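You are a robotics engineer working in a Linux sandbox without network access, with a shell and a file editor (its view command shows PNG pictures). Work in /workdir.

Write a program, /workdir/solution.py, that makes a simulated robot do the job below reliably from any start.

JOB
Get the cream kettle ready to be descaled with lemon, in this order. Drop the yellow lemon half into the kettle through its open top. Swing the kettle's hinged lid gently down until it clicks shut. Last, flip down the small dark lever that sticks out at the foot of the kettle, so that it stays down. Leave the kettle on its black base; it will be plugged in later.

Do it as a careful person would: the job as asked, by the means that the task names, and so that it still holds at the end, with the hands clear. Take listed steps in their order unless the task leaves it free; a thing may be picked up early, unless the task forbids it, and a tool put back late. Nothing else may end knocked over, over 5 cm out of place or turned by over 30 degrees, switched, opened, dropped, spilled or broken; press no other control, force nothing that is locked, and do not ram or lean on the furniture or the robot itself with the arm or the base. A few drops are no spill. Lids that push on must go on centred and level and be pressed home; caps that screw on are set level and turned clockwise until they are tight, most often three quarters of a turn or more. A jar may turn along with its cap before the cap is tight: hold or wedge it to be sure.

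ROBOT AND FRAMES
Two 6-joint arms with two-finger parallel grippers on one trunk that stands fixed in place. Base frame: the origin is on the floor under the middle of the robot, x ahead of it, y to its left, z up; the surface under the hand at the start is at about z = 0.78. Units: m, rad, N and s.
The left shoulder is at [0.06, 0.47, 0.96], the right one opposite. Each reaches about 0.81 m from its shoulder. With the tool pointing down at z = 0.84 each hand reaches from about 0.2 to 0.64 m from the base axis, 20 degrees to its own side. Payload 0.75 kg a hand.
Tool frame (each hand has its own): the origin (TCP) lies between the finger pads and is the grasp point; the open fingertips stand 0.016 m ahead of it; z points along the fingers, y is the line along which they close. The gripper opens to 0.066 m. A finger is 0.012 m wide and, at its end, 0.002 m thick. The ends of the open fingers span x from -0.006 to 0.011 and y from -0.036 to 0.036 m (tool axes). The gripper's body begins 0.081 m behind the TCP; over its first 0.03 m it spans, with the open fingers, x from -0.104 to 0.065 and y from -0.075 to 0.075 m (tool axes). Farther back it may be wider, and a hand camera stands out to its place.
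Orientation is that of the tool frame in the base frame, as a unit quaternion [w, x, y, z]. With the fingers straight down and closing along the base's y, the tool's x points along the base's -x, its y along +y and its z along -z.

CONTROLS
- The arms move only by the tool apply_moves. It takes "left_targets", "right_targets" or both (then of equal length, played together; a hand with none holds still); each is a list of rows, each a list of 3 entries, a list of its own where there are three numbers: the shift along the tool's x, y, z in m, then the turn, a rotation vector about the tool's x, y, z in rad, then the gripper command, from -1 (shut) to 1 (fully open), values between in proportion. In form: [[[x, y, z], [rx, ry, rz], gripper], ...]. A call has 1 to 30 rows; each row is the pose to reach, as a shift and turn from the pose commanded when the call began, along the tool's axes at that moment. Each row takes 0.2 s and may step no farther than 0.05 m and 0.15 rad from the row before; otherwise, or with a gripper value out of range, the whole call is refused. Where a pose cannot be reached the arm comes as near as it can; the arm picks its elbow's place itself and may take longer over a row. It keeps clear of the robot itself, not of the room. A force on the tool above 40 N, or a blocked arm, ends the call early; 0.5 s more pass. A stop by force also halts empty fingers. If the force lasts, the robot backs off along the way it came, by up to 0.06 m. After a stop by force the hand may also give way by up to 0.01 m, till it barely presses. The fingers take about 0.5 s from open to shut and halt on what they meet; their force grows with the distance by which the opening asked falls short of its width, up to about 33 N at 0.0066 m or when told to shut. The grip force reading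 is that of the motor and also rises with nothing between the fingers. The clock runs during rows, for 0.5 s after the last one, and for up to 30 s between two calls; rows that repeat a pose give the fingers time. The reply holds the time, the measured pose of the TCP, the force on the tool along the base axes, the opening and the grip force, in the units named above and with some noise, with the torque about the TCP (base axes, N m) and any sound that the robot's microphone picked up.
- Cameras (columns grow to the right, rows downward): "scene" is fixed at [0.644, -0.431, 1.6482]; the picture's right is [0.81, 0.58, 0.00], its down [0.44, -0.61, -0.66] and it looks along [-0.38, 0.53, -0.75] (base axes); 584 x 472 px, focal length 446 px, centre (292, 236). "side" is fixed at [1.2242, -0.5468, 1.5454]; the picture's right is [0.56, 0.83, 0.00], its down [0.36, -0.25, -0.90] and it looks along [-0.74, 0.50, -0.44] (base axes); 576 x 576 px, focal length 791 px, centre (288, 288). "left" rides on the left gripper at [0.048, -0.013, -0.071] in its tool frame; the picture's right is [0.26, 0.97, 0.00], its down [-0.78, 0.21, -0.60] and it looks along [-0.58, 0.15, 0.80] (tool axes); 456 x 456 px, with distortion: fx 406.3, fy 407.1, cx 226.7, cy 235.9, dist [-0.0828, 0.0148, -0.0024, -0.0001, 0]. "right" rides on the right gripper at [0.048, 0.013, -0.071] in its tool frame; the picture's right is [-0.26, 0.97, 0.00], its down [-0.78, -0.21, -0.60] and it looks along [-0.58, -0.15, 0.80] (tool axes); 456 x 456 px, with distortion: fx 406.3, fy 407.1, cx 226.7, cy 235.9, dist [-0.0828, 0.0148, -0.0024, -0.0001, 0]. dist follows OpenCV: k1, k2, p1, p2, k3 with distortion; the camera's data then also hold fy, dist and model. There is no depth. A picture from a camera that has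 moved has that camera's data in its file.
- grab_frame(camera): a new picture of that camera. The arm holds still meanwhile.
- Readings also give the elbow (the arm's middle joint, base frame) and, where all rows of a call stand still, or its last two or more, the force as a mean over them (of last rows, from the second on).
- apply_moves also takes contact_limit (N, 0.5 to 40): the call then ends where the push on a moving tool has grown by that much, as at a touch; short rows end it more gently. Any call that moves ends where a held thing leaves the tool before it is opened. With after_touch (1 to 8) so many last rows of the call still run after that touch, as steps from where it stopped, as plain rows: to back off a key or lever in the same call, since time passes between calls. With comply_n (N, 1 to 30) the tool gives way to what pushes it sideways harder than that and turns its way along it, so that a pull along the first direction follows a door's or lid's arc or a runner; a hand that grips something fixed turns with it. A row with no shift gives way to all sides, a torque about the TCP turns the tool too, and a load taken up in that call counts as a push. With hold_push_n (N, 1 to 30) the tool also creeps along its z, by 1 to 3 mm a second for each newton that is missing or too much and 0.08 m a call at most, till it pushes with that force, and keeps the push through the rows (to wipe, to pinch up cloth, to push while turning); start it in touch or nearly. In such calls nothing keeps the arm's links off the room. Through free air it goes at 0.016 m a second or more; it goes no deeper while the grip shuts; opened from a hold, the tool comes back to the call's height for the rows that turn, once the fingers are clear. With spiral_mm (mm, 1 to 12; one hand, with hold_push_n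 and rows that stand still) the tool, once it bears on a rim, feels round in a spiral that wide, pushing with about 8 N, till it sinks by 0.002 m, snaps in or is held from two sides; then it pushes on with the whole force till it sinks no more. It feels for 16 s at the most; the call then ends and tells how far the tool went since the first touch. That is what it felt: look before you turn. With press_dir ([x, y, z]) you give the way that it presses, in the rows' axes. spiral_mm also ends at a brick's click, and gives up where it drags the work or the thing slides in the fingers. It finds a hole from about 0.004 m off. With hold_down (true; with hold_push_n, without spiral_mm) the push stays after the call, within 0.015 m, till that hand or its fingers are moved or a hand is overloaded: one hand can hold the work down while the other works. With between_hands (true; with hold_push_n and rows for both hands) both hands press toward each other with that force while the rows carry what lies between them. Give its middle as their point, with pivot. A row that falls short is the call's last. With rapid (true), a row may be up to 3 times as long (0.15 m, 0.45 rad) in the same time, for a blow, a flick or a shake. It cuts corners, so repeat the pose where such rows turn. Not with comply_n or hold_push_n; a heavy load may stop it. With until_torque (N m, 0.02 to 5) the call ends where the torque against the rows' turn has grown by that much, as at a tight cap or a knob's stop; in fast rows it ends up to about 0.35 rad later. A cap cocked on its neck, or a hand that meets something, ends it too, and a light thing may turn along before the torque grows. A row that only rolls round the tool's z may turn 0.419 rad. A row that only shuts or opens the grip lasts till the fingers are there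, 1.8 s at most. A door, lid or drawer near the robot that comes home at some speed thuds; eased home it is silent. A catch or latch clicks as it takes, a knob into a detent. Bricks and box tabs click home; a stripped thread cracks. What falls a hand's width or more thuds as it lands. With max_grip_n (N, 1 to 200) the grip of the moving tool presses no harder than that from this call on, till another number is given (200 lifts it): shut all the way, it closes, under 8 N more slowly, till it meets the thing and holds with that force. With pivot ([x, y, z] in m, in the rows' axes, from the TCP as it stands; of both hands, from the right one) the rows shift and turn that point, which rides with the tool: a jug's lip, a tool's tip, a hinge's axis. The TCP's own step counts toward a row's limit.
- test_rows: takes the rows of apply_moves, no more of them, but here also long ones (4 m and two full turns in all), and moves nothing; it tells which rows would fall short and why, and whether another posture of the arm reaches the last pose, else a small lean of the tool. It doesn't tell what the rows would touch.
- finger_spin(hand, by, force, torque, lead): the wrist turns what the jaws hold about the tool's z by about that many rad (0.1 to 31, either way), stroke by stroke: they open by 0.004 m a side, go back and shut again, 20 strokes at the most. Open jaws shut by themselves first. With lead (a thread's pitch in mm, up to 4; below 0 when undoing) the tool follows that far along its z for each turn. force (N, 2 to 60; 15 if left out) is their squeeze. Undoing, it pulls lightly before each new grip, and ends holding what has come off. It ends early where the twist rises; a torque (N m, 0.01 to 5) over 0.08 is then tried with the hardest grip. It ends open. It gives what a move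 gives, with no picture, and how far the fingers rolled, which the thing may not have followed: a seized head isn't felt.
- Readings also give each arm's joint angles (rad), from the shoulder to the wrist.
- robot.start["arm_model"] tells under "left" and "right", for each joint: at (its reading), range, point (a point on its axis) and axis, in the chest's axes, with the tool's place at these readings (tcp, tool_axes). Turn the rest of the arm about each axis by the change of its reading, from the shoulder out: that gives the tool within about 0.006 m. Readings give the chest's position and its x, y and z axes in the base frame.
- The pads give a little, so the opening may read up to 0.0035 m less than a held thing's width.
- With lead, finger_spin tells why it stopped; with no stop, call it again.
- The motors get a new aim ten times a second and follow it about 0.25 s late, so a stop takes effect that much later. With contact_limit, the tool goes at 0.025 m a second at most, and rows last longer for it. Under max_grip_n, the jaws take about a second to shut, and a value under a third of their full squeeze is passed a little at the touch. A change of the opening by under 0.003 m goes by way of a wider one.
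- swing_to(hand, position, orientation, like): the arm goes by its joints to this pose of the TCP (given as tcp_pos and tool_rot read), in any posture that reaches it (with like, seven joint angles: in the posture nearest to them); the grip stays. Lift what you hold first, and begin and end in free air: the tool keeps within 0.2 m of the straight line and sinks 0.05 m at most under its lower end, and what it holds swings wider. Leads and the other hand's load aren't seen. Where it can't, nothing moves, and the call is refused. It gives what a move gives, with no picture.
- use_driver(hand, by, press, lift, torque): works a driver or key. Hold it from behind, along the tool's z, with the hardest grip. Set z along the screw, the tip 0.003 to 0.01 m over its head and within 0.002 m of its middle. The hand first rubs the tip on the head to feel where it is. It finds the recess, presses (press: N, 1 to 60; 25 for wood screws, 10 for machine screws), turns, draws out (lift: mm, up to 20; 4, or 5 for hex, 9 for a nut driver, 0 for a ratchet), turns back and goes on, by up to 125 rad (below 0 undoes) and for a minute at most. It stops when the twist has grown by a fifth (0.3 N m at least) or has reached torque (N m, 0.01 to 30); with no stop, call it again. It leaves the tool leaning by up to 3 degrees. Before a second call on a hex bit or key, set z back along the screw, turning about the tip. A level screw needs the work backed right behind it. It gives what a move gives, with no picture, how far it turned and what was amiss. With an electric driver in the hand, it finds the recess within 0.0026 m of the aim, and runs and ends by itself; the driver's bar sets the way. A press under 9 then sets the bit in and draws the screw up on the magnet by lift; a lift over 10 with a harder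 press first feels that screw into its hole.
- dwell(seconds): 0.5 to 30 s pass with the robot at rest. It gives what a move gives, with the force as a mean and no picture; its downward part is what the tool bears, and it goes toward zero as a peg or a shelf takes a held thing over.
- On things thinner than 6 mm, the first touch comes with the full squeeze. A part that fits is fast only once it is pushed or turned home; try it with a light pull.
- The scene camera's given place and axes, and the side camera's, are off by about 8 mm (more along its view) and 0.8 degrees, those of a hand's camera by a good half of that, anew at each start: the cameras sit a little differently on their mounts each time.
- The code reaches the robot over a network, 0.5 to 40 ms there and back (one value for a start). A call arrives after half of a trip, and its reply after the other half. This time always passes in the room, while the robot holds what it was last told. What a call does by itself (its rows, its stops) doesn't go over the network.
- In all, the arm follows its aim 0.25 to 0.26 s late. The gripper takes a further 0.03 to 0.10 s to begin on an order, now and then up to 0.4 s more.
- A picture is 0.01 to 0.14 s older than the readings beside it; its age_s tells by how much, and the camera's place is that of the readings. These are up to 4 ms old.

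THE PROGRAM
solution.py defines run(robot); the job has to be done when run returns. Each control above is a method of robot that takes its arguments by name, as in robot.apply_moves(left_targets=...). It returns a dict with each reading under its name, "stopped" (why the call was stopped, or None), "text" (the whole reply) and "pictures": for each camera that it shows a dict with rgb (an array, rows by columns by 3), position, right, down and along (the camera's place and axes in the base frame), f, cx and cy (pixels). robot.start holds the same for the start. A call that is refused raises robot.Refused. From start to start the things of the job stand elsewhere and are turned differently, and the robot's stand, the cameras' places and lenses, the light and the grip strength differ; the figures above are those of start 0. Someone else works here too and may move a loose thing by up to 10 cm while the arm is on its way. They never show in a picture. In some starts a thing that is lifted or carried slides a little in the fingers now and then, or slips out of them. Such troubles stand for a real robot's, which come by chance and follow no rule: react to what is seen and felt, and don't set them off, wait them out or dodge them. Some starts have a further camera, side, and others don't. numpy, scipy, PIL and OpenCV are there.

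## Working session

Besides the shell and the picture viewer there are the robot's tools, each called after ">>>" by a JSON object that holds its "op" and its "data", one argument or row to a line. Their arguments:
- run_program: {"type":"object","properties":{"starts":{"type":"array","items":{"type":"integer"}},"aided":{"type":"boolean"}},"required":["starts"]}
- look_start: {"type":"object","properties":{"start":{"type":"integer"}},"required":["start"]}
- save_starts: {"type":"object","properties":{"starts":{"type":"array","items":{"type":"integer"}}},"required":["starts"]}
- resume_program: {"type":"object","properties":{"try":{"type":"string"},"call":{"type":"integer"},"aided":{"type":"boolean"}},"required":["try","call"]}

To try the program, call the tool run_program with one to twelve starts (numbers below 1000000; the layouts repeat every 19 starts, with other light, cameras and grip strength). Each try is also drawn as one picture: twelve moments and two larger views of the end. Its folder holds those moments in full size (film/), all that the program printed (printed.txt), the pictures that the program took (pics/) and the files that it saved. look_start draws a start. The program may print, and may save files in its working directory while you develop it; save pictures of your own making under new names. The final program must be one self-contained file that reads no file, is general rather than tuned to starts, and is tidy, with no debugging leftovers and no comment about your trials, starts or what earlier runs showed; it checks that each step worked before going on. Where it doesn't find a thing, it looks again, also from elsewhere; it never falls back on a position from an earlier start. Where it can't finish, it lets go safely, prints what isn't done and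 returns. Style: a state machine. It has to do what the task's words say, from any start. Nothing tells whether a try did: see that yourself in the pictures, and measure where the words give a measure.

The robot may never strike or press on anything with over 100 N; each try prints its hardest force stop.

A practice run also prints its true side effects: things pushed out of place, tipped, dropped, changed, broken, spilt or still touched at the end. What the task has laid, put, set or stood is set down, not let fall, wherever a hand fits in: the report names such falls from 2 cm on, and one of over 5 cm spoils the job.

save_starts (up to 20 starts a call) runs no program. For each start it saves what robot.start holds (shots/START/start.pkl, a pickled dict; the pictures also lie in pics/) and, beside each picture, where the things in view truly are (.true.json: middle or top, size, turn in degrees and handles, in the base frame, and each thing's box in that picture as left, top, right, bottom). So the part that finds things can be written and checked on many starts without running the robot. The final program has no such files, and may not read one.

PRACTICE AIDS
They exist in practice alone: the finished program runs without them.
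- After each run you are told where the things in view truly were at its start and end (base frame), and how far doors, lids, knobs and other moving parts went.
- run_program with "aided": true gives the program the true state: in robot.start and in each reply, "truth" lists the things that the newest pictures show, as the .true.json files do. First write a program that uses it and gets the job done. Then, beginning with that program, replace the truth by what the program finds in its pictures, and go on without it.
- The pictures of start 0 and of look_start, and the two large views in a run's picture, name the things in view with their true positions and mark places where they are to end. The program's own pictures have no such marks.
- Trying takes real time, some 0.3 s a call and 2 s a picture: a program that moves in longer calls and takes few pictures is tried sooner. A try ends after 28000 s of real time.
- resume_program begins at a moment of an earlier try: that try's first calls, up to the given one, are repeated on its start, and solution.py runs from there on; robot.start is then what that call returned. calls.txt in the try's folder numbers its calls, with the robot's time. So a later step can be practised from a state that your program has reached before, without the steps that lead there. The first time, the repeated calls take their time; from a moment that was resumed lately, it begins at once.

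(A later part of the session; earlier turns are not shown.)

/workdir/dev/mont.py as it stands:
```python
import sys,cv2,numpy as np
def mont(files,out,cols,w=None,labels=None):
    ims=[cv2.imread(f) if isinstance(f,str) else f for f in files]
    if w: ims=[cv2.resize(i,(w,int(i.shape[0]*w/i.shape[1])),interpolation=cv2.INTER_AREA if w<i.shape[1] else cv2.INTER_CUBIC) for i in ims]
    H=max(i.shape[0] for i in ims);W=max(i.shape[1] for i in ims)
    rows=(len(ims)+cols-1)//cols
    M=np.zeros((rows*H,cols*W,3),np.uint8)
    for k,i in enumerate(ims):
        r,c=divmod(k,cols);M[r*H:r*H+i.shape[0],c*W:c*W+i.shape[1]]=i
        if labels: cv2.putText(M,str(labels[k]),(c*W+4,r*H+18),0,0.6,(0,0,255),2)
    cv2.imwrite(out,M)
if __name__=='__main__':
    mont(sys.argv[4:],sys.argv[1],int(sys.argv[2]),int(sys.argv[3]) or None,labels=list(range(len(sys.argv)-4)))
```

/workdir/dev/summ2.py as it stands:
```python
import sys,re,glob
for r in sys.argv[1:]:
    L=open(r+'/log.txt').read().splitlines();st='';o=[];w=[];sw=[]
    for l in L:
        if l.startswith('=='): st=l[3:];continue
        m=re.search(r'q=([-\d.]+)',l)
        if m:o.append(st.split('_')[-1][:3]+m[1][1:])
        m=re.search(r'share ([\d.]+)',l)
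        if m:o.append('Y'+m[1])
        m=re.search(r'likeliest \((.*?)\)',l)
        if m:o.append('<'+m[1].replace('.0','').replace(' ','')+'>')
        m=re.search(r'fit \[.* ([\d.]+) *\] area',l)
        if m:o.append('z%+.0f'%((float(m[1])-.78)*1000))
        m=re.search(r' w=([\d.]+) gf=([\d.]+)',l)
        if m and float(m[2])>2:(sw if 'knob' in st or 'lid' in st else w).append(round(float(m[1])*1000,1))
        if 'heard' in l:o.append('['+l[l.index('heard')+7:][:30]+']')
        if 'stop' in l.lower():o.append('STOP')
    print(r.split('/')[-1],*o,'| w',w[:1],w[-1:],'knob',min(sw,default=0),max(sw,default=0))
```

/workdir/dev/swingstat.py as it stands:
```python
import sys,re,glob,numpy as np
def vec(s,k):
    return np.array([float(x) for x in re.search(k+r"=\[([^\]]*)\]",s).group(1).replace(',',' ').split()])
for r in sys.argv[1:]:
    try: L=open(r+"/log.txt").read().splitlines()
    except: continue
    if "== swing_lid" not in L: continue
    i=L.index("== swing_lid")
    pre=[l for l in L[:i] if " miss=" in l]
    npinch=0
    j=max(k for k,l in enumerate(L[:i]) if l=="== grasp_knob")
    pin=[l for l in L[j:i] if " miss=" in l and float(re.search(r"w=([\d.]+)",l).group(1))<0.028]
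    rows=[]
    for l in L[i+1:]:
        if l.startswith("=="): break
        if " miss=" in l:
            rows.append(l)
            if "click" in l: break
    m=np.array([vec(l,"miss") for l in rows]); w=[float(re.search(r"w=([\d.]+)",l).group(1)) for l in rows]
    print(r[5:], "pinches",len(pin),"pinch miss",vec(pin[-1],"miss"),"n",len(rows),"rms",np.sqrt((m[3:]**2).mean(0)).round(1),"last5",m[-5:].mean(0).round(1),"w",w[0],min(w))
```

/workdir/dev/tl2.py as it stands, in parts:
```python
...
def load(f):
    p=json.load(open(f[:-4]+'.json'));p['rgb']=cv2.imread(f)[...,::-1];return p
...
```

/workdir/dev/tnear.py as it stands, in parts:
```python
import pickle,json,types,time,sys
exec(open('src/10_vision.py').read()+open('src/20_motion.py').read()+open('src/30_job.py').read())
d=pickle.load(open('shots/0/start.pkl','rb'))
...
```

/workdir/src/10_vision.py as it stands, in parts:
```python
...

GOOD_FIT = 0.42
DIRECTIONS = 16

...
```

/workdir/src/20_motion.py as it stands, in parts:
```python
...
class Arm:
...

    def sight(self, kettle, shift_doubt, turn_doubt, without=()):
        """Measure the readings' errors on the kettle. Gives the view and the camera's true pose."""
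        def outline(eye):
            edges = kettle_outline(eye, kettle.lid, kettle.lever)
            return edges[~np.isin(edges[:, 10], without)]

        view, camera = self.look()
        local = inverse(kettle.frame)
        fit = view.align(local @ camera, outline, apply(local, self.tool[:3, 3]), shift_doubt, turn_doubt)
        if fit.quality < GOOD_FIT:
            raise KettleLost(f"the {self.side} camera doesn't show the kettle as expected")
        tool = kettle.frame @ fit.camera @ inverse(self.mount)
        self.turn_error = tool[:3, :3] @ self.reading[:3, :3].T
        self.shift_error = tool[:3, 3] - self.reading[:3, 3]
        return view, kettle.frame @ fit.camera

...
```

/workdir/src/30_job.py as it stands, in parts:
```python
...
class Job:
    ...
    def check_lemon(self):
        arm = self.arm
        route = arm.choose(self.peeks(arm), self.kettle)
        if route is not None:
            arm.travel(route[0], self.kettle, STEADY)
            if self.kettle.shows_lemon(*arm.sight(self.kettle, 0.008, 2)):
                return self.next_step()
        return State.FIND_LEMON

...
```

>>> {"op": "run_program", "data": {
  "starts": [222,223,224,225,226,227,228,229,230,231,232,233]
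}}

```text
start 222: the program ran to its end; ended at 158 s after 97 calls; force stops 0; side effects: none; picture: runs/017_start222/film.png
truly, at the start (base frame, m): lemon half middle [0.455, 0.203, 0.797], turned 124.0 degrees; kettle middle [0.47, -0.081, 0.894], turned -90.0 degrees; kettle lid middle [0.471, -0.103, 1.052], turned to 81.8 degrees (shut 0.0, open 82.0); kettle switch middle [0.373, -0.106, 0.818], turned to 0.0 degrees (shut 0.0, open 14.0); ribbed glass middle [0.4, 0.82, 1.388], turned -90.0 degrees; kettle base cord middle [0.451, -0.251, 0.789]; kettle base plug middle [0.438, -0.38, 0.801], turned -90.0 degrees; kettle base middle [0.47, -0.05, 0.791], turned -90.0 degrees
truly, at the end (base frame, m): lemon half middle [0.496, -0.078, 0.827], turned 134.0 degrees; kettle middle [0.471, -0.079, 0.894], turned -91.0 degrees; kettle lid middle [0.472, -0.051, 0.995], turned to -0.0 degrees (shut 0.0, open 82.0); kettle switch middle [0.375, -0.1, 0.809], turned to 14.0 degrees (shut 0.0, open 14.0); kettle base plug middle [0.438, -0.38, 0.801], turned -90.0 degrees; kettle base cord middle [0.451, -0.251, 0.789]; ribbed glass middle [0.4, 0.82, 1.388], turned -90.0 degrees
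truly, parts that move: kettle lid turns from 0 (shut) to 82 (open) degrees: 81.8 at the start, -0 to 81.8 on the way, -0 at the end; kettle switch turns from 0 (shut) to 14 (open) degrees: 0 at the start, 0 to 14 on the way, 14 at the end
maxF 25.6 [LEMON] [LID] [LEVER]

start 223: the program ran to its end; ended at 164 s after 99 calls; force stops 0; side effects: none; picture: runs/017_start223/film.png
truly, at the start (base frame, m): lemon half middle [0.397, 0.173, 0.797], turned -149.0 degrees; kettle middle [0.47, -0.081, 0.894], turned -90.0 degrees; kettle lid middle [0.471, -0.103, 1.052], turned to 81.8 degrees (shut 0.0, open 82.0); kettle switch middle [0.373, -0.106, 0.818], turned to 0.0 degrees (shut 0.0, open 14.0); kettle base cord middle [0.451, -0.251, 0.789]; kettle base plug middle [0.438, -0.38, 0.801], turned -90.0 degrees; ribbed glass middle [0.5, 0.82, 1.388], turned -90.0 degrees
truly, at the end (base frame, m): lemon half middle [0.489, -0.094, 0.827], turned -129.0 degrees; kettle middle [0.468, -0.081, 0.894], turned -92.0 degrees; kettle lid middle [0.47, -0.053, 0.995], turned to -0.0 degrees (shut 0.0, open 82.0); kettle switch middle [0.372, -0.102, 0.809], turned to 14.0 degrees (shut 0.0, open 14.0); kettle base plug middle [0.438, -0.38, 0.801], turned -90.0 degrees; kettle base cord middle [0.451, -0.251, 0.789]
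truly, parts that move: kettle lid turns from 0 (shut) to 82 (open) degrees: 81.8 at the start, -0 to 81.8 on the way, -0 at the end; kettle switch turns from 0 (shut) to 14 (open) degrees: 0 at the start, 0 to 14 on the way, 14 at the end; left table drawer slides from 0 (shut) to 320 (open) mm: 0 at the start, 0 to 0 on the way, 0 at the end; right table drawer slides from 0 (shut) to 320 (open) mm: 0 at the start, 0 to 0 on the way, 0 at the end
maxF 25.4 [LEMON] [LID] [LEVER]

start 224: the program ran to its end; ended at 161 s after 100 calls; force stops 0; side effects: none; picture: runs/017_start224/film.png
truly, at the start (base frame, m): lemon half middle [0.357, 0.13, 0.797], turned -33.0 degrees; kettle middle [0.42, -0.131, 0.894], turned -90.0 degrees; kettle lid middle [0.421, -0.153, 1.052], turned to 81.8 degrees (shut 0.0, open 82.0); kettle switch middle [0.323, -0.156, 0.818], turned to 0.0 degrees (shut 0.0, open 14.0); ribbed glass middle [0.45, 0.77, 1.388], turned -90.0 degrees; kettle base cord middle [0.401, -0.301, 0.789]; kettle base plug middle [0.388, -0.43, 0.801], turned -90.0 degrees; kettle base middle [0.42, -0.1, 0.791], turned -90.0 degrees; honey jar middle [0.57, 0.77, 1.378], turned 0.0 degrees
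truly, at the end (base frame, m): lemon half middle [0.428, -0.118, 0.827], turned -29.0 degrees; kettle middle [0.416, -0.128, 0.894], turned -91.0 degrees; kettle lid middle [0.417, -0.1, 0.995], turned to -0.0 degrees (shut 0.0, open 82.0); kettle switch middle [0.32, -0.149, 0.809], turned to 14.0 degrees (shut 0.0, open 14.0); kettle base plug middle [0.388, -0.43, 0.801], turned -90.0 degrees; kettle base cord middle [0.401, -0.301, 0.789]; ribbed glass middle [0.45, 0.77, 1.388], turned -90.0 degrees; black grape middle [0.56, 0.441, 0.791], turned 67.0 degrees; black grape middle [0.565, 0.414, 0.79], turned -174.0 degrees; black grape middle [0.574, 0.39, 0.791], turned -83.0 degrees
truly, parts that move: kettle lid turns from 0 (shut) to 82 (open) degrees: 81.8 at the start, -0 to 82 on the way, -0 at the end; kettle switch turns from 0 (shut) to 14 (open) degrees: 0 at the start, 0 to 14 on the way, 14 at the end
maxF 29.7 [LEMON] [LID] [LEVER]

start 225: the program ran to its end; ended at 200 s after 126 calls; force stops 0; side effects: none; picture: runs/017_start225/film.png
truly, at the start (base frame, m): lemon half middle [0.454, 0.151, 0.797], turned -174.0 degrees; kettle middle [0.42, -0.081, 0.894], turned -90.0 degrees; kettle lid middle [0.421, -0.103, 1.052], turned to 81.8 degrees (shut 0.0, open 82.0); kettle switch middle [0.323, -0.106, 0.818], turned to 0.0 degrees (shut 0.0, open 14.0); kettle base middle [0.42, -0.05, 0.791], turned -90.0 degrees; kettle base cord middle [0.401, -0.251, 0.789]
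truly, at the end (base frame, m): lemon half middle [0.451, -0.058, 0.826], turned -117.0 degrees; kettle middle [0.417, -0.078, 0.894], turned -93.0 degrees; kettle lid middle [0.419, -0.05, 0.995], turned to -0.0 degrees (shut 0.0, open 82.0); kettle switch middle [0.321, -0.097, 0.809], turned to 14.0 degrees (shut 0.0, open 14.0); kettle base plug middle [0.388, -0.38, 0.801], turned -90.0 degrees; kettle base cord middle [0.401, -0.251, 0.789]
truly, parts that move: kettle lid turns from 0 (shut) to 82 (open) degrees: 81.8 at the start, -0 to 82 on the way, -0 at the end; kettle switch turns from 0 (shut) to 14 (open) degrees: 0 at the start, 0 to 14 on the way, 14 at the end; right table drawer slides from 0 (shut) to 320 (open) mm: 0 at the start, 0 to 0 on the way, 0 at the end
GRASP_LEMON: the left arm stopped: stopped in row 4 (left hand): the held thing left the tool; the commanded pose is now the measured one
maxF 21.2 find_kettle find_lemon reach_lemon grasp_lemon reach_lemon grasp_lemon recover find_lemon reach_lemon grasp_lemon carry_lemon drop_lemon check_lemon [LID] [LEVER]

start 226: the program ran to its end; ended at 161 s after 97 calls; force stops 0; side effects: none; picture: runs/017_start226/film.png
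truly, at the start (base frame, m): lemon half middle [0.355, 0.241, 0.797], turned -49.0 degrees; kettle middle [0.42, -0.082, 0.894], turned -90.0 degrees; kettle lid middle [0.421, -0.103, 1.052], turned to 81.8 degrees (shut 0.0, open 82.0); kettle switch middle [0.323, -0.106, 0.818], turned to 0.0 degrees (shut 0.0, open 14.0); kettle base cord middle [0.401, -0.251, 0.789]; kettle base middle [0.42, -0.05, 0.791], turned -90.0 degrees
truly, at the end (base frame, m): lemon half middle [0.431, -0.066, 0.827], turned -73.0 degrees; kettle middle [0.417, -0.077, 0.894], turned -90.0 degrees; kettle lid middle [0.418, -0.049, 0.995], turned to -0.0 degrees (shut 0.0, open 82.0); kettle switch middle [0.321, -0.1, 0.809], turned to 14.0 degrees (shut 0.0, open 14.0); kettle base plug middle [0.388, -0.38, 0.801], turned -90.0 degrees; kettle base cord middle [0.401, -0.251, 0.789]
truly, parts that move: kettle lid turns from 0 (shut) to 82 (open) degrees: 81.8 at the start, -0 to 81.8 on the way, -0 at the end; kettle switch turns from 0 (shut) to 14 (open) degrees: 0 at the start, 0 to 14 on the way, 14 at the end
maxF 22.9 [LEMON] [LID] [LEVER]

start 227: the program ran to its end; ended at 160 s after 97 calls; force stops 0; side effects: none; picture: runs/017_start227/film.png
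truly, at the start (base frame, m): lemon half middle [0.353, 0.095, 0.797], turned -163.0 degrees; kettle middle [0.42, -0.081, 0.894], turned -90.0 degrees; kettle lid middle [0.421, -0.103, 1.052], turned to 81.8 degrees (shut 0.0, open 82.0); kettle switch middle [0.323, -0.106, 0.818], turned to 0.0 degrees (shut 0.0, open 14.0); ribbed glass middle [0.35, 0.82, 1.388], turned -90.0 degrees; ribbed glass middle [0.45, 0.82, 1.388], turned -90.0 degrees; kettle base cord middle [0.401, -0.251, 0.789]; kettle base middle [0.42, -0.05, 0.791], turned -90.0 degrees
truly, at the end (base frame, m): lemon half middle [0.431, -0.067, 0.827], turned -159.0 degrees; kettle middle [0.418, -0.079, 0.894], turned -92.0 degrees; kettle lid middle [0.42, -0.051, 0.995], turned to -0.0 degrees (shut 0.0, open 82.0); kettle switch middle [0.322, -0.1, 0.809], turned to 14.0 degrees (shut 0.0, open 14.0); kettle base plug middle [0.388, -0.38, 0.801], turned -90.0 degrees; kettle base cord middle [0.401, -0.251, 0.788]
truly, parts that move: kettle lid turns from 0 (shut) to 82 (open) degrees: 81.8 at the start, -0 to 81.8 on the way, -0 at the end; kettle switch turns from 0 (shut) to 14 (open) degrees: 0 at the start, 0 to 14 on the way, 14 at the end; right table drawer slides from 0 (shut) to 320 (open) mm: 0 at the start, 0 to 0 on the way, 0 at the end
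maxF 25.4 [LEMON] [LID] [LEVER]

start 228: the program ran to its end; ended at 167 s after 101 calls; force stops 0; side effects: none; picture: runs/017_start228/film.png
truly, at the start (base frame, m): lemon half middle [0.487, 0.147, 0.797], turned 91.0 degrees; kettle middle [0.47, -0.132, 0.894], turned -90.0 degrees; kettle lid middle [0.471, -0.153, 1.052], turned to 81.8 degrees (shut 0.0, open 82.0); kettle switch middle [0.373, -0.156, 0.818], turned to 0.0 degrees (shut 0.0, open 14.0); kettle base middle [0.47, -0.1, 0.791], turned -90.0 degrees
truly, at the end (base frame, m): lemon half middle [0.495, -0.14, 0.827], turned 85.0 degrees; kettle middle [0.47, -0.131, 0.894], turned -91.0 degrees; kettle lid middle [0.471, -0.103, 0.995], turned to -0.0 degrees (shut 0.0, open 82.0); kettle switch middle [0.374, -0.153, 0.809], turned to 14.0 degrees (shut 0.0, open 14.0); kettle base plug middle [0.438, -0.43, 0.801], turned -90.0 degrees; kettle base cord middle [0.451, -0.301, 0.789]
truly, parts that move: kettle lid turns from 0 (shut) to 82 (open) degrees: 81.8 at the start, -0 to 82 on the way, -0 at the end; kettle switch turns from 0 (shut) to 14 (open) degrees: 0 at the start, 0 to 14 on the way, 14 at the end; right table drawer slides from 0 (shut) to 320 (open) mm: 0 at the start, 0 to 0 on the way, 0 at the end
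maxF 26.0 [LEMON] [LID] [LEVER]

start 229: the program ran to its end; ended at 161 s after 98 calls; force stops 0; side effects: none; picture: runs/017_start229/film.png
truly, at the start (base frame, m): lemon half middle [0.459, 0.249, 0.797], turned -152.0 degrees; kettle middle [0.47, -0.082, 0.894], turned -90.0 degrees; kettle lid middle [0.471, -0.103, 1.052], turned to 81.8 degrees (shut 0.0, open 82.0); kettle switch middle [0.373, -0.106, 0.818], turned to 0.0 degrees (shut 0.0, open 14.0); kettle base middle [0.47, -0.05, 0.791], turned -90.0 degrees
truly, at the end (base frame, m): lemon half middle [0.479, -0.087, 0.827], turned 147.0 degrees; kettle middle [0.467, -0.078, 0.894], turned -93.0 degrees; kettle lid middle [0.469, -0.05, 0.995], turned to -0.0 degrees (shut 0.0, open 82.0); kettle switch middle [0.37, -0.097, 0.809], turned to 14.0 degrees (shut 0.0, open 14.0); kettle base plug middle [0.438, -0.38, 0.801], turned -90.0 degrees; kettle base cord middle [0.451, -0.251, 0.788]
truly, parts that move: kettle lid turns from 0 (shut) to 82 (open) degrees: 81.8 at the start, -0 to 81.8 on the way, -0 at the end; kettle switch turns from 0 (shut) to 14 (open) degrees: 0 at the start, 0 to 14 on the way, 14 at the end
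maxF 25.7 [LEMON] [LID] [LEVER]

start 230: the program ran to its end; ended at 166 s after 98 calls; force stops 0; side effects: none; picture: runs/017_start230/film.png
truly, at the start (base frame, m): lemon half middle [0.466, 0.121, 0.797], turned 78.0 degrees; kettle middle [0.52, -0.081, 0.894], turned -90.0 degrees; kettle lid middle [0.521, -0.103, 1.052], turned to 81.8 degrees (shut 0.0, open 82.0); kettle switch middle [0.423, -0.106, 0.818], turned to 0.0 degrees (shut 0.0, open 14.0)
truly, at the end (base frame, m): lemon half middle [0.545, -0.09, 0.827], turned 79.0 degrees; kettle middle [0.521, -0.079, 0.894], turned -90.0 degrees; kettle lid middle [0.522, -0.051, 0.995], turned to -0.0 degrees (shut 0.0, open 82.0); kettle switch middle [0.425, -0.102, 0.809], turned to 14.0 degrees (shut 0.0, open 14.0); kettle base plug middle [0.488, -0.38, 0.801], turned -90.0 degrees; kettle base cord middle [0.501, -0.251, 0.789]
truly, parts that move: kettle lid turns from 0 (shut) to 82 (open) degrees: 81.8 at the start, -0 to 82 on the way, -0 at the end; kettle switch turns from 0 (shut) to 14 (open) degrees: 0 at the start, 0 to 14 on the way, 14 at the end; right table drawer slides from 0 (shut) to 320 (open) mm: 0 at the start, 0 to 0 on the way, 0 at the end
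maxF 24.1 [LEMON] [LID] [LEVER]

start 231: the program ran to its end; ended at 170 s after 106 calls; force stops 0; side effects: none; picture: runs/017_start231/film.png
truly, at the start (base frame, m): lemon half middle [0.416, 0.099, 0.797], turned 156.0 degrees; kettle middle [0.47, -0.081, 0.894], turned -90.0 degrees; kettle lid middle [0.471, -0.103, 1.052], turned to 81.8 degrees (shut 0.0, open 82.0); kettle switch middle [0.373, -0.106, 0.818], turned to 0.0 degrees (shut 0.0, open 14.0); ribbed glass middle [0.4, 0.82, 1.388], turned -90.0 degrees; ribbed glass middle [0.5, 0.82, 1.388], turned -90.0 degrees
truly, at the end (base frame, m): lemon half middle [0.485, -0.083, 0.827], turned 116.0 degrees; kettle middle [0.468, -0.076, 0.894], turned -92.0 degrees; kettle lid middle [0.469, -0.048, 0.995], turned to -0.0 degrees (shut 0.0, open 82.0); kettle switch middle [0.372, -0.096, 0.809], turned to 14.0 degrees (shut 0.0, open 14.0); kettle base plug middle [0.438, -0.38, 0.801], turned -90.0 degrees; kettle base cord middle [0.451, -0.251, 0.788]
truly, parts that move: kettle lid turns from 0 (shut) to 82 (open) degrees: 81.8 at the start, -0 to 82 on the way, -0 at the end; kettle switch turns from 0 (shut) to 14 (open) degrees: 0 at the start, 0 to 14 on the way, 14 at the end; right table drawer slides from 0 (shut) to 320 (open) mm: 0 at the start, 0 to 0 on the way, 0 at the end; left table drawer slides from 0 (shut) to 320 (open) mm: 0 at the start, 0 to 0 on the way, 0 at the end
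maxF 24.1 find_kettle find_lemon reach_lemon grasp_lemon find_lemon reach_lemon grasp_lemon carry_lemon drop_lemon check_lemon [LID] [LEVER]

start 232: the program ran to its end; ended at 173 s after 105 calls; force stops 0; side effects: none; picture: runs/017_start232/film.png
truly, at the start (base frame, m): lemon half middle [0.501, 0.202, 0.797], turned -87.0 degrees; kettle middle [0.52, -0.081, 0.894], turned -90.0 degrees; kettle lid middle [0.521, -0.103, 1.052], turned to 81.8 degrees (shut 0.0, open 82.0); kettle switch middle [0.423, -0.106, 0.818], turned to 0.0 degrees (shut 0.0, open 14.0)
truly, at the end (base frame, m): lemon half middle [0.544, -0.089, 0.827], turned -92.0 degrees; kettle middle [0.519, -0.08, 0.894], turned -91.0 degrees; kettle lid middle [0.52, -0.052, 0.995], turned to -0.0 degrees (shut 0.0, open 82.0); kettle switch middle [0.423, -0.102, 0.809], turned to 14.0 degrees (shut 0.0, open 14.0); kettle base plug middle [0.488, -0.38, 0.801], turned -90.0 degrees; kettle base cord middle [0.501, -0.251, 0.788]
truly, parts that move: kettle lid turns from 0 (shut) to 82 (open) degrees: 81.8 at the start, -0 to 82 on the way, -0 at the end; kettle switch turns from 0 (shut) to 14 (open) degrees: 0 at the start, 0 to 14 on the way, 14 at the end; right table drawer slides from 0 (shut) to 320 (open) mm: 0 at the start, 0 to 0 on the way, 0 at the end
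maxF 28.7 find_kettle find_lemon reach_lemon grasp_lemon reach_lemon grasp_lemon carry_lemon drop_lemon check_lemon [LID] [LEVER]

start 233: the program ran to its end; ended at 161 s after 97 calls; force stops 0; side effects: none; picture: runs/017_start233/film.png
truly, at the start (base frame, m): lemon half middle [0.494, 0.145, 0.797], turned -164.0 degrees; kettle middle [0.52, -0.032, 0.894], turned -90.0 degrees; kettle lid middle [0.521, -0.053, 1.052], turned to 81.8 degrees (shut 0.0, open 82.0); kettle switch middle [0.423, -0.056, 0.818], turned to 0.0 degrees (shut 0.0, open 14.0)
truly, at the end (base frame, m): lemon half middle [0.525, -0.002, 0.827], turned -168.0 degrees; kettle middle [0.52, -0.032, 0.894], turned -89.0 degrees; kettle lid middle [0.52, -0.004, 0.995], turned to -0.0 degrees (shut 0.0, open 82.0); kettle switch middle [0.425, -0.057, 0.809], turned to 14.0 degrees (shut 0.0, open 14.0); kettle base plug middle [0.488, -0.33, 0.801], turned -90.0 degrees
truly, parts that move: kettle lid turns from 0 (shut) to 82 (open) degrees: 81.8 at the start, -0 to 81.8 on the way, -0 at the end; kettle switch turns from 0 (shut) to 14 (open) degrees: 0 at the start, 0 to 14 on the way, 14 at the end; right table drawer slides from 0 (shut) to 320 (open) mm: 0 at the start, 0 to 0 on the way, 0 at the end
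maxF 30.0 [LEMON] [LID] [LEVER]
```

```bash
cd /workdir && python dev/swingstat.py runs/017_*; python dev/summ2.py runs/017_*; sed -n '/== reach_lemon/,/== carry_lemon/p' runs/017_start225/log.txt | cut -c1-230
```

```text
017_start222 pinches 1 pinch miss [-1.2 -0.4  0.2] n 17 rms [0.7 0.9 1.6] last5 [0.6 1.1 2.2] w 0.0234 0.0234
017_start223 pinches 1 pinch miss [-0.8 -1.5  0.4] n 18 rms [1.2 0.8 1.3] last5 [ 1.1 -0.4  1.7] w 0.0235 0.0232
017_start224 pinches 1 pinch miss [ 0.6 -1.1 -0.2] n 18 rms [1.1 0.9 1.6] last5 [1.1 1.  1.6] w 0.0236 0.0236
017_start225 pinches 1 pinch miss [ 0.5 -2.   0.9] n 18 rms [0.7 1.5 1.5] last5 [-0.6  2.2  1.8] w 0.0238 0.0236
017_start226 pinches 1 pinch miss [-1.  -0.2  1.8] n 18 rms [1.  1.  1.8] last5 [1.1 1.  2.5] w 0.0236 0.0235
017_start227 pinches 1 pinch miss [-0.4 -0.4  0.9] n 18 rms [0.3 0.7 1.2] last5 [-0.1  0.8  1.4] w 0.0237 0.0234
017_start228 pinches 1 pinch miss [-0.8 -0.9  0.9] n 17 rms [0.2 1.1 1.4] last5 [0.2 1.5 1.4] w 0.0238 0.0238
017_start229 pinches 1 pinch miss [-0.9 -1.4  0.4] n 18 rms [0.6 1.3 1.5] last5 [0.  1.8 2.1] w 0.0233 0.0233
017_start230 pinches 1 pinch miss [ 0.5  0.  -0.3] n 18 rms [0.5 0.8 1.7] last5 [0.6 1.3 2.1] w 0.0235 0.0235
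017_start231 pinches 1 pinch miss [-1.4  0.2  1.1] n 18 rms [1.  0.8 1.4] last5 [1.4 0.6 2. ] w 0.0233 0.0233
017_start232 pinches 1 pinch miss [-0.7 -1.8  0.3] n 18 rms [0.8 0.5 1.5] last5 [0.7 0.3 1.5] w 0.0236 0.0236
017_start233 pinches 1 pinch miss [-1.1  0.1 -0.2] n 17 rms [0.6 1.2 2.6] last5 [0.3 1.9 2.7] w 0.022 0.0209
017_start222 lem.83 lem.64 z+3 z-0 [thud] lem.49 Y0.042 lid.73 lid.58 kno.65 kno.66 kno.68 [click] lid.57 <0,0> lev.65 <0,1> lev.60 [click] lev.66 <0,10> | w [45.3] [0.0] knob 23.4 23.4
017_start223 lem.81 lem.62 z+8 z+6 [thud] lem.47 Y0.045 lid.78 lid.62 kno.66 kno.71 kno.70 [click] lid.61 <0,0> lev.67 <0,0> lev.64 [click] lev.68 <0,10> | w [46.8] [0.0] knob 23.2 23.5
017_start224 lem.77 lem.63 z+7 z+5 [thud] lem.42 Y0.068 lid.77 lid.57 kno.65 kno.68 kno.69 [click] lid.59 <0,0> lev.65 <0,2> lev.62 [click] lev.66 <0,10> | w [45.8] [45.8] knob 23.6 23.6
017_start225 lem.81 lem.73 z-1 lem.69 z-3 z-3 STOP lem.69 z+18 z+16 [thud] lem.57 Y0.123 lid.70 lid.63 kno.67 kno.67 kno.69 [click] lid.62 <1,0> lev.64 <0,0> lev.64 [click] lev.66 <0,15> | w [45.4] [27.2] knob 23.6 23.8
017_start226 lem.82 lem.67 z+6 z+3 [thud] lem.44 Y0.067 lid.74 lid.58 kno.63 kno.64 kno.67 [click] lid.59 <0,0> lev.63 <0,1> lev.60 [click] lev.66 <0,14> | w [45.9] [0.2] knob 23.5 23.6
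017_start227 lem.83 lem.67 z+7 z+5 [thud] lem.44 Y0.063 lid.70 lid.58 kno.65 kno.66 kno.61 [click] lid.59 <1,0> lev.65 <0,1> lev.61 [click] lev.65 <0,10> | w [47.5] [47.5] knob 23.4 23.7
017_start228 lem.78 lem.69 z+2 z-1 [thud] lem.51 Y0.05 lid.62 lid.62 lid.72 lid.60 kno.63 kno.66 kno.66 [click] lid.60 <1,0> lev.67 <0,1> lev.62 [click] lev.67 <0,10> | w [45.7] [45.7] knob 23.8 23.8
017_start229 lem.82 lem.67 z+5 z+2 [thud] lem.57 Y0.063 lid.69 lid.59 kno.61 kno.68 kno.66 [click] lid.57 <0,0> lev.63 <0,1> lev.61 [click] lev.65 <0,10> | w [46.3] [46.3] knob 23.3 23.5
017_start230 lem.80 lem.67 z+6 z+3 [thud] lem.55 Y0.051 lid.70 lid.62 kno.62 kno.70 kno.64 [click] lid.60 <0,0> lev.66 <0,1> lev.63 [click] lev.69 <0,14> | w [45.9] [0.0] knob 23.5 23.6
017_start231 lem.78 lem.62 z+3 lem.64 z+2 z-1 [thud] lem.47 Y0.057 lid.69 lid.57 kno.64 kno.68 kno.68 [click] lid.60 <1,0> lev.65 <0,0> lev.62 [click] lev.67 <0,14> | w [46.6] [46.6] knob 23.3 23.3
017_start232 lem.82 lem.64 z+4 lem.69 z+3 z+2 [thud] lem.54 Y0.054 lid.71 lid.60 kno.62 kno.69 kno.71 [click] lid.61 <0,0> lev.65 <0,1> lev.63 [click] lev.67 <0,15> | w [45.9] [0.0] knob 23.6 23.6
017_start233 lem.80 lem.72 z+3 z+0 [thud] lem.58 Y0.074 lid.73 lid.62 kno.62 kno.63 kno.55 [click] lid.63 <1,0> lev.67 <0,1> lev.61 [click] lev.67 <0,14> | w [44.5] [0.0] knob 20.9 22.0
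== reach_lemon
  5 t=16.8 r n=12 p=[ 0.3169 -0.427   1.1579] miss=[ 0.8 -2.1 -2.1] lead=[0. 0. 0.] ang=[10. 10.  0.] w=0.0658 gf=0.0 F=[10.3, 2.1, 11.6] 
  6 t=19.9 l n=13 p=[0.3574 0.4204 1.1578] miss=[ 2.   2.5 -2.2] lead=[0. 0. 0.] ang=[-10.  30.   0.] w=0.0657 gf=0.0 F=[8.4, -3.2, 9.0] 
  7 ['left']
  8 t=21.5 l n=5 p=[0.3994 0.382  1.1561] miss=[ 1.3  2.6 -3.9] lead=[0. 0. 0.] ang=[-15.  55.   0.] w=0.0657 gf=0.1 F=[9.4, -1.7, 7.4] 
  9 ['left']
 10 t=23.0 l n=5 p=[0.3811 0.2894 1.1605] miss=[0.7 4.4 0.5] lead=[0. 0. 0.] ang=[-30.  65.   0.] w=0.0657 gf=0.0 F=[5.8, -3.4, 7.5] 
 11 ['left']
 12 t=24.4 l n=4 p=[0.3114 0.2621 1.1582] miss=[-1.4  4.2 -1.8] lead=[0. 0. 0.] ang=[-40.  45.   0.] w=0.0657 gf=0.1 F=[-3.9, 4.9, -8.7] 
 13 ['left']
    fit01 q=0.81 shift=[2.1 0.7 0.9] turn=[-0.  -0.1  0.2]
 14 t=30.8 l n=20 p=[0.3122 0.1079 1.1413] miss=[-3.2  4.9  1.3] lead=[0. 0. 0.] ang=[ -55.   62. -150.] w=0.0657 gf=0.1 F=[-5.4, 9.1, -3.9] 
 15 ['left']
    fit02 q=0.73 shift=[ 9.9 -6.3 -9.1] turn=[ 2.7 -1.8  0.3]
 16 t=36.5 l n=11 p=[0.4604 0.1447 0.9171] miss=[-3.7 -1.7  0.2] lead=[0. 0. 0.] ang=[ -59.   20. -180.] w=0.0657 gf=0.1 F=[-13.6, 8.7, -1.3] 
 17 ['left']
    lemon ray [0.4604 0.1562 0.78  ] fit [0.4587 0.1577 0.7791] area 7164
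== grasp_lemon
 18 t=38.3 l n=6 p=[0.456  0.1606 0.8435] miss=[ 0.7 -2.7  7.1] lead=[0. 0. 0.] ang=[ -59.   20. -180.] w=0.0657 gf=0.1 F=[2.2, -2.4, 6.0] 
 19 ['left']
 20 t=40.1 l n=6 p=[0.4399 0.1805 0.904 ] miss=[ -5.    0.1 -12.4] lead=[0. 0. 0.] ang=[ -59.   20. -180.] w=0.0657 gf=0.1 F=[-0.7, -1.1, -8.7] 
== reach_lemon
 21 t=42.6 l n=10 p=[0.317  0.1031 1.1327] miss=[ 1.6  0.2 -7.3] lead=[0. 0. 0.] ang=[ -55.   62. -150.] w=0.0657 gf=0.1 F=[1.4, -5.2, -1.8] 
 22 ['left']
    fit04 q=0.69 shift=[ 0.5 -1.  -0.2] turn=[-0.1 -0.   0.3]
 23 t=47.4 l n=10 p=[0.4277 0.1091 0.9204] miss=[-2.7  1.5  3.6] lead=[0. 0. 0.] ang=[ -64.   20. -180.] w=0.0657 gf=0.0 F=[-12.4, 10.3, -1.2] 
 24 ['left']
    lemon ray [0.4263 0.0944 0.78  ] fit [0.4245 0.0949 0.7772] area 7161
== grasp_lemon
 25 t=49.2 l n=6 p=[0.4237 0.1003 0.8431] miss=[ 2.  -0.5  8.1] lead=[0. 0. 0.] ang=[ -64.   20. -180.] w=0.0657 gf=0.1 F=[2.0, -2.1, 5.3] 
 26 ['left']
    lemon ray [0.4261 0.0923 0.78  ] fit [0.4238 0.0935 0.7766] area 15998
 27 t=50.3 l n=3 p=[0.4226 0.1008 0.8269] miss=[ 1.8 -0.3  0.7] lead=[ 0.   0.  -5.7] ang=[ -64.   20. -180.] w=0.0657 gf=0.1 F=[-0.1, 1.0, 5.2] 
 28 t=51.5 l n=3 p=[0.422  0.1008 0.8191] miss=[ 2.  -0.5  1.7] lead=[-0.8  0.  -5.7] ang=[ -64.   20. -180.] w=0.0657 gf=0.0 F=[2.4, -1.8, 5.7] 
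 29 t=52.8 l n=4 p=[0.4195 0.0989 0.8075] miss=[-0.5 -2.4  1.1] lead=[-1.7  0.  -6.4] ang=[ -64.   20. -180.] w=0.0657 gf=0.0 F=[3.0, -2.0, 5.0] 
 30 t=54.1 l n=4 p=[0.4187 0.0991 0.7953] miss=[-1.3 -2.2 -0.1] lead=[-1.7  1.3 -6.7] ang=[ -64.   20. -180.] w=0.0657 gf=0.1 F=[2.4, -0.9, 5.4] 
 31 t=55.0 l n=2 p=[0.4166 0.1015 0.7943] miss=[-3.4  0.2 -1.1] lead=[0. 0. 2.] ang=[ -64.   20. -180.] w=0.0657 gf=0.1 F=[-7.6, 7.2, -1.0] 
 32 t=57.1 l n=3 p=[0.4172 0.102  0.7948] miss=[-2.8  0.7 -0.6] lead=[0. 0. 2.] ang=[ -64.   20. -180.] w=0.0454 gf=11.7 F=[-1.6, 3.5, -0.2] 
 33 t=59.5 l n=4 p=[0.4154 0.1015 0.8318] miss=[ -4.6   0.2 -13.6] lead=[0. 0. 0.] ang=[ -64.   20. -180.] w=0.0192 gf=0.0 F=[1.7, -1.4, 0.3] stopped in row 4 (left hand): the held thing left the tool; the commanded pose is now th
== recover
 34 t=60.8 l n=3 p=[0.4153 0.1015 0.8318] miss=[-0.1  0.   0. ] lead=[0. 0. 0.] ang=[ -67.   19. -183.] w=0.0659 gf=0.1 F=[1.8, -1.8, 0.3] 
 35 t=62.1 l n=4 p=[0.4078 0.1153 0.8721] miss=[-1.5 -1.  -9.7] lead=[0. 0. 0.] ang=[ -67.   19. -183.] w=0.0659 gf=0.0 F=[9.1, -9.8, -5.5] 
 36 t=63.2 l n=3 p=[0.4078 0.1155 0.8722] miss=[-1.5 -0.8 -9.6] lead=[0. 0. 0.] ang=[ -67.   19. -183.] w=0.0659 gf=0.0 F=[8.3, -10.2, -6.1] 
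== find_lemon
 37 ['scene']
 38 ['side']
== reach_lemon
 39 t=66.0 l n=10 p=[0.3408 0.1133 1.1325] miss=[ 3.8 -2.5 -7.5] lead=[0. 0. 0.] ang=[ -63.   62. -150.] w=0.0659 gf=0.1 F=[8.0, -6.7, 1.9] 
 40 ['left']
    fit07 q=0.69 shift=[-4.6  5.2  3.9] turn=[-0.1  1.  -1.8]
 41 t=71.7 l n=10 p=[0.4324 0.0989 0.9184] miss=[-0.8  0.1  4.5] lead=[0. 0. 0.] ang=[ -82.   32. -180.] w=0.0659 gf=0.0 F=[-11.5, 7.5, -0.7] 
 42 ['left']
    lemon ray [0.4338 0.0701 0.78  ] fit [0.4338 0.0715 0.7983] area 8392
== grasp_lemon
 43 t=73.4 l n=6 p=[0.4355 0.0883 0.8515] miss=[ 4.3 -0.4 10. ] lead=[0. 0. 0.] ang=[ -82.   32. -180.] w=0.0659 gf=0.1 F=[3.9, -1.0, 5.7] 
 44 ['left']
    lemon ray [0.4334 0.07   0.78  ] fit [0.4337 0.0712 0.7958] area 17758
 45 t=74.6 l n=3 p=[0.4331 0.0839 0.8344] miss=[ 1.5 -1.7  1.3] lead=[-1.8  0.  -7.1] ang=[ -82.   32. -180.] w=0.0659 gf=0.1 F=[1.9, -1.3, 5.6] 
 46 t=75.8 l n=3 p=[0.4314 0.082  0.8249] miss=[-0.6 -0.5  0.2] lead=[-2.4  0.7 -7.5] ang=[ -82.   32. -180.] w=0.0659 gf=0.1 F=[-0.4, 2.1, 6.4] 
 47 t=77.1 l n=4 p=[0.432  0.0813 0.8145] miss=[ 0.  -1.2  0.8] lead=[-2.4  0.7 -7.5] ang=[ -82.   32. -180.] w=0.0659 gf=0.0 F=[2.7, 0.2, 6.0] 
 48 t=78.4 l n=4 p=[0.4317 0.081  0.8047] miss=[-0.3 -1.5  2. ] lead=[-2.4  1.1 -7.5] ang=[ -82.   32. -180.] w=0.0659 gf=0.1 F=[2.6, -2.5, 4.6] 
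 49 t=79.3 l n=2 p=[0.4306 0.0834 0.8031] miss=[-1.4  0.9  0.4] lead=[0. 0. 2.] ang=[ -82.   32. -180.] w=0.0659 gf=0.2 F=[-4.5, 3.0, -0.4] 
 50 t=82.2 l n=3 p=[0.4305 0.0836 0.8042] miss=[-1.5  1.1  1.5] lead=[0. 0. 2.] ang=[ -82.   32. -180.] w=0.0327 gf=11.8 F=[-7.6, 8.1, 2.9] 
 51 t=83.5 l n=4 p=[0.4282 0.0868 0.8377] miss=[ -3.8   4.3 -15. ] lead=[0. 0. 0.] ang=[ -82.   32. -180.] w=0.0272 gf=12.3 F=[0.8, 0.8, -10.3] 
== carry_lemon
```

View /workdir/runs/017_start225/film.png

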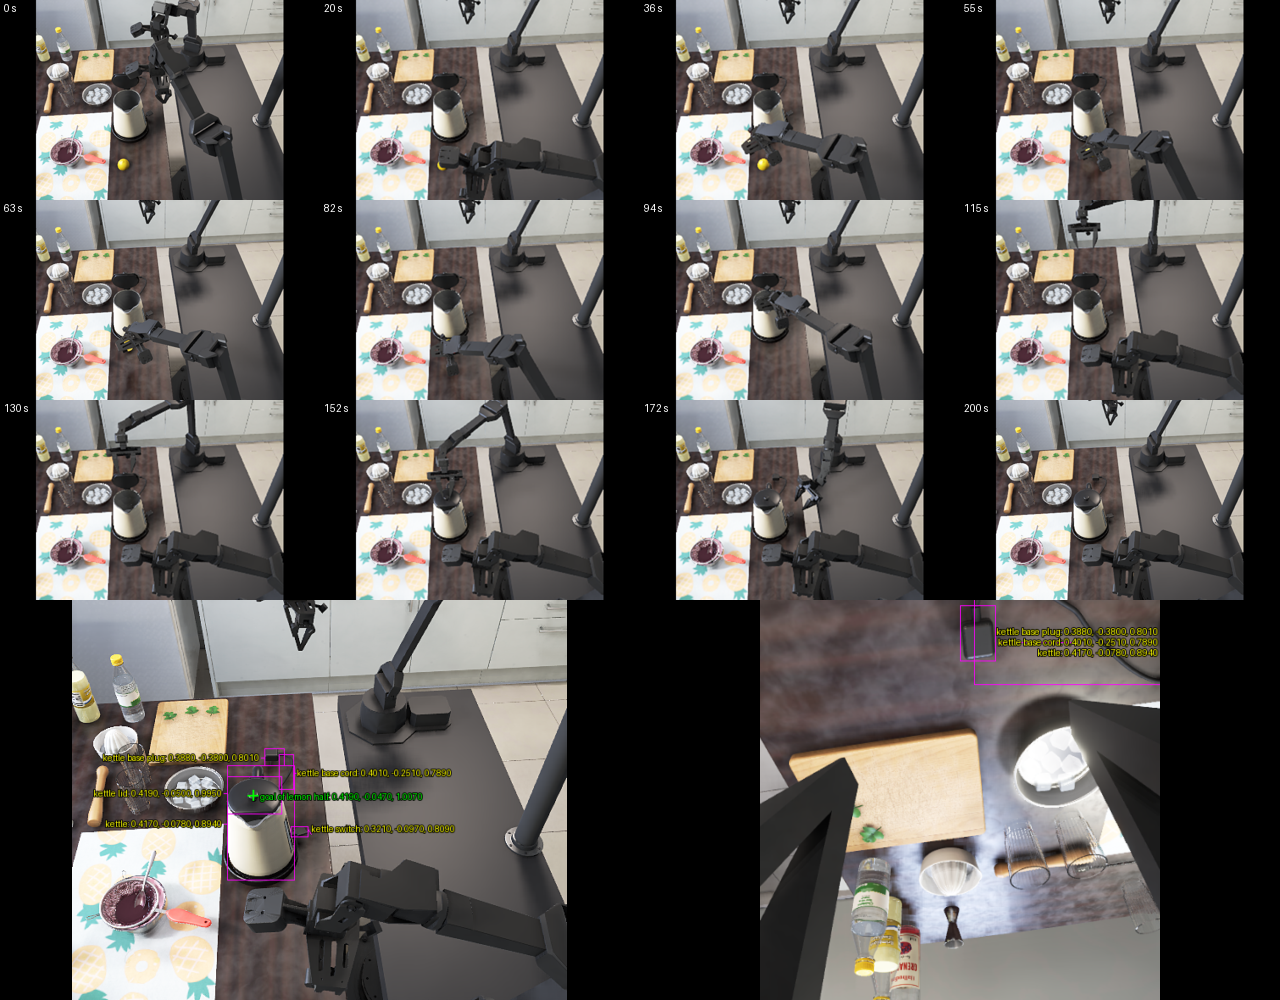

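```bash
cd /workdir && for s in 224 226 227 223 231 222; do grep -A4 '== check_lemon' runs/017_start$s/log.txt | cut -c1-200 | grep fit; done; python dev/mont.py viz/m.png 3 450 $(for s in 224 226 227 223 231 222; do f=$(grep -A4 '== check_lemon' runs/017_start$s/log.txt | grep -o 'fit[0-9][0-9]' | head -1); echo runs/017_start$s/$f.jpg; done)
```

```text
    fit05 q=0.42 shift=[-0.3 -1.   1. ] turn=[-2.8 -0.1  1.3]
    fit05 q=0.44 shift=[-0.3 -2.7  0.6] turn=[-0.5 -0.1 -0.2]
    fit05 q=0.44 shift=[ 1.1 -2.6 -0.6] turn=[-0.7 -0.2  3.2]
    fit05 q=0.47 shift=[ 0.1  0.3 -5.5] turn=[-1.8 -0.4  0.8]
    fit07 q=0.47 shift=[-1.8  1.8  0.1] turn=[-0.5  1.6 -0.1]
    fit05 q=0.49 shift=[-2.4  1.8 -0.8] turn=[-0.2  0.4 -0.5]
```

View /workdir/viz/m.png

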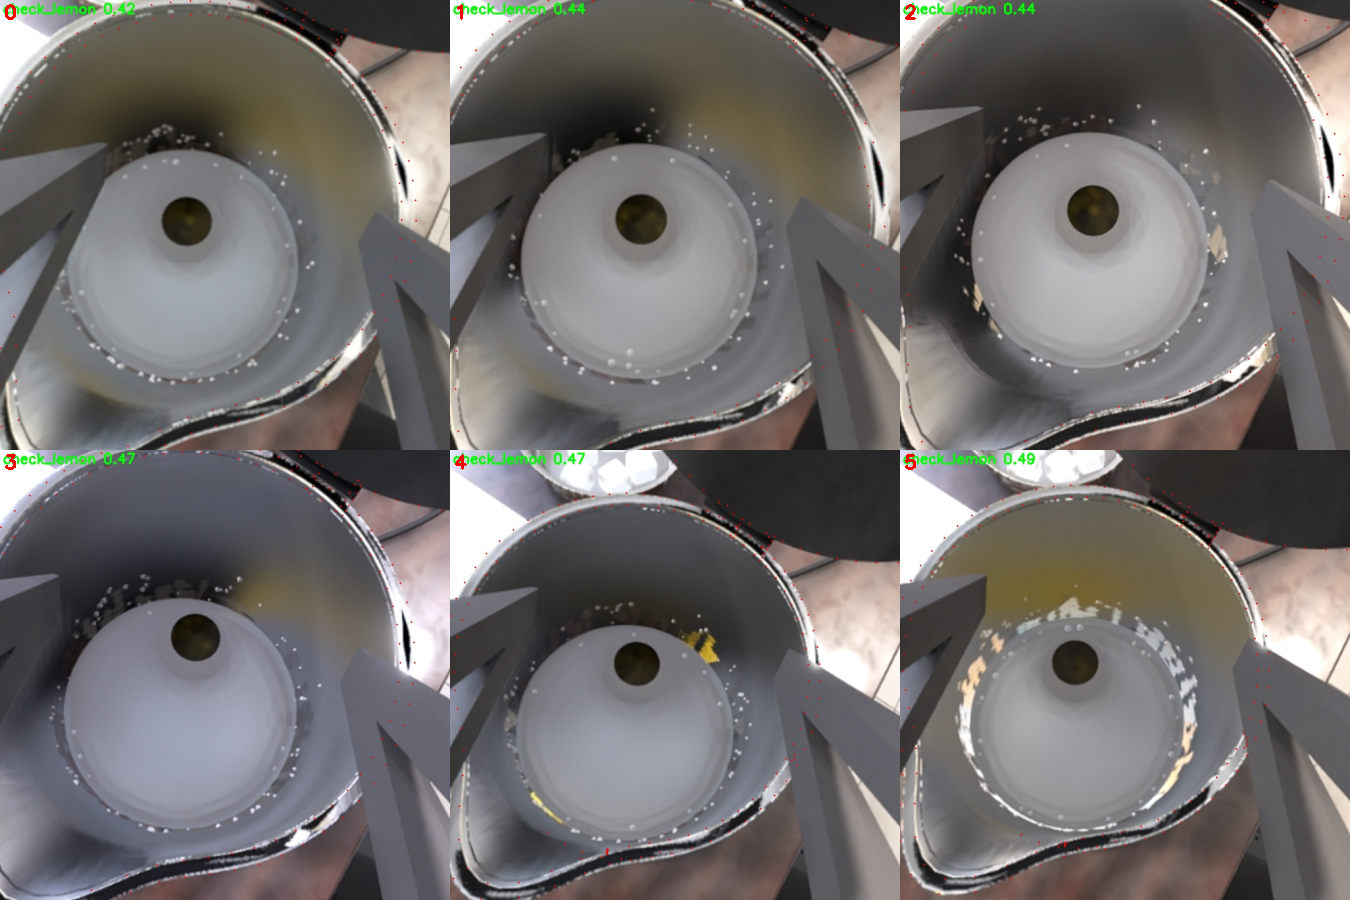

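```bash
cd /workdir && python - <<'EOF'
p='src/20_motion.py'
s=open(p).read()
s=s.replace("def sight(self, kettle, shift_doubt, turn_doubt, without=()):","def sight(self, kettle, shift_doubt, turn_doubt, without=(), least=GOOD_FIT):")
s=s.replace("        if fit.quality < GOOD_FIT:\n            raise KettleLost","        if fit.quality < least:\n            raise KettleLost")
open(p,'w').write(s)
p='src/30_job.py'
s=open(p).read()
s=s.replace("arm.sight(self.kettle, 0.008, 2))","arm.sight(self.kettle, 0.008, 2, least=FAIR_FIT))")
open(p,'w').write(s)
p='src/10_vision.py'
s=open(p).read()
s=s.replace("GOOD_FIT = 0.42\n","GOOD_FIT, FAIR_FIT = 0.42, 0.3\n")
open(p,'w').write(s)
EOF
cat > dev/x_faults.py <<'EOF'

# fault injection chosen by the start's signature (dev only)
_MODES = {}
_run0 = run
def run(robot):
    import os
    m = re_start = os.getcwd()
    print("cwd", m)
    _run0(robot)
EOF
ls dev; cat dev/x_pinch.py; head -5 runs/017_start225/printed.txt; ls runs/017_start225 | head -40; python - <<'EOF'
import pickle
s=pickle.load(open('/workdir/shots/100/start.pkl','rb')); print(s.keys()); print(s['text'][:600])
EOF
```

```text
build.sh
crop.py
fcal.py
fcal2.py
fing.py
kcal.py
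kcal2.py
kfit.pkl
kfit2.pkl
kmod.py
mont.py
mounts.pkl
src_v12
summ.py
summ2.py
swingstat.py
t.py
tl.py
tl2.py
tnear.py
tplan.py
tv1.py
tv2.py
vis.py
wrap.py
x1.py
x2.py
x3.py
x4.py
x_faults.py
x_pinch.py
x_swingpics.py
xlib.py

_sw = Job.swing_lid
def _sw2(self):
    p = self.arm.picture(); cv2.imwrite("pinch.jpg", p["rgb"][..., ::-1]); return _sw(self)
Job.swing_lid = _sw2
_lg = Job.let_go
def _lg2(self):
    p = self.arm.picture(); cv2.imwrite("shut.jpg", p["rgb"][..., ::-1]); return _lg(self)
Job.let_go = _lg2
GRASP_LEMON: the left arm stopped: stopped in row 4 (left hand): the held thing left the tool; the commanded pose is now the measured one
maxF 21.2 find_kettle find_lemon reach_lemon grasp_lemon reach_lemon grasp_lemon recover find_lemon reach_lemon grasp_lemon carry_lemon drop_lemon check_lemon [LID] [LEVER]
calls.txt
film
film.png
fit01.jpg
fit02.jpg
fit03.jpg
fit04.jpg
fit05.jpg
fit06.jpg
fit07.jpg
fit08.jpg
fit09.jpg
fit10.jpg
fit11.jpg
fit12.jpg
fit13.jpg
fit14.jpg
fit15.jpg
fit16.jpg
fit17.jpg
fit18.jpg
fit19.jpg
fits.pkl
log.txt
pics
printed.txt
solution.py
dict_keys(['stopped', 'text', 'time', 'left_tcp_pos', 'left_tool_rot', 'left_ft_force', 'left_wrist_torque', 'left_grip_width', 'left_grip_force', 'left_joint angles', 'left_elbow', 'right_tcp_pos', 'right_tool_rot', 'right_ft_force', 'right_wrist_torque', 'right_grip_width', 'right_grip_force', 'right_joint angles', 'right_elbow', 'chest position', 'chest axes', 'pictures', 'arm_model'])
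time: 0.0
left_tcp_pos: [0.2619, 0.1245, 1.1794]
left_tool_rot: [-0.004, 0.001, 1.0, 0.004]
left_ft_force: [-0.5, 0.3, 0.0]
left_wrist_torque: [0.03, 0.02, 0.0]
left_grip_width: 0.0659
left_grip_force: 0.0
left_joint angles: [1.04, 0.283, 0.0, 0.773, 0.003, 2.096, 1.04]
left_elbow: [0.1308, 0.3488, 1.2305]
right_tcp_pos: [0.2708, -0.1047, 1.1795]
right_tool_rot: [-0.003, -0.001, 1.0, -0.005]
right_ft_force: [-0.4, -1.5, -2.4]
right_wrist_torque: [0.0, 0.03, -0.04]
right_grip_width: 0.0663
right_grip_force: 0.0
right_joint angles: [1.047, 0.419, 0.0, 0.553, 0.0, 2.182, 1.044]
right_elbow: [0.14
```

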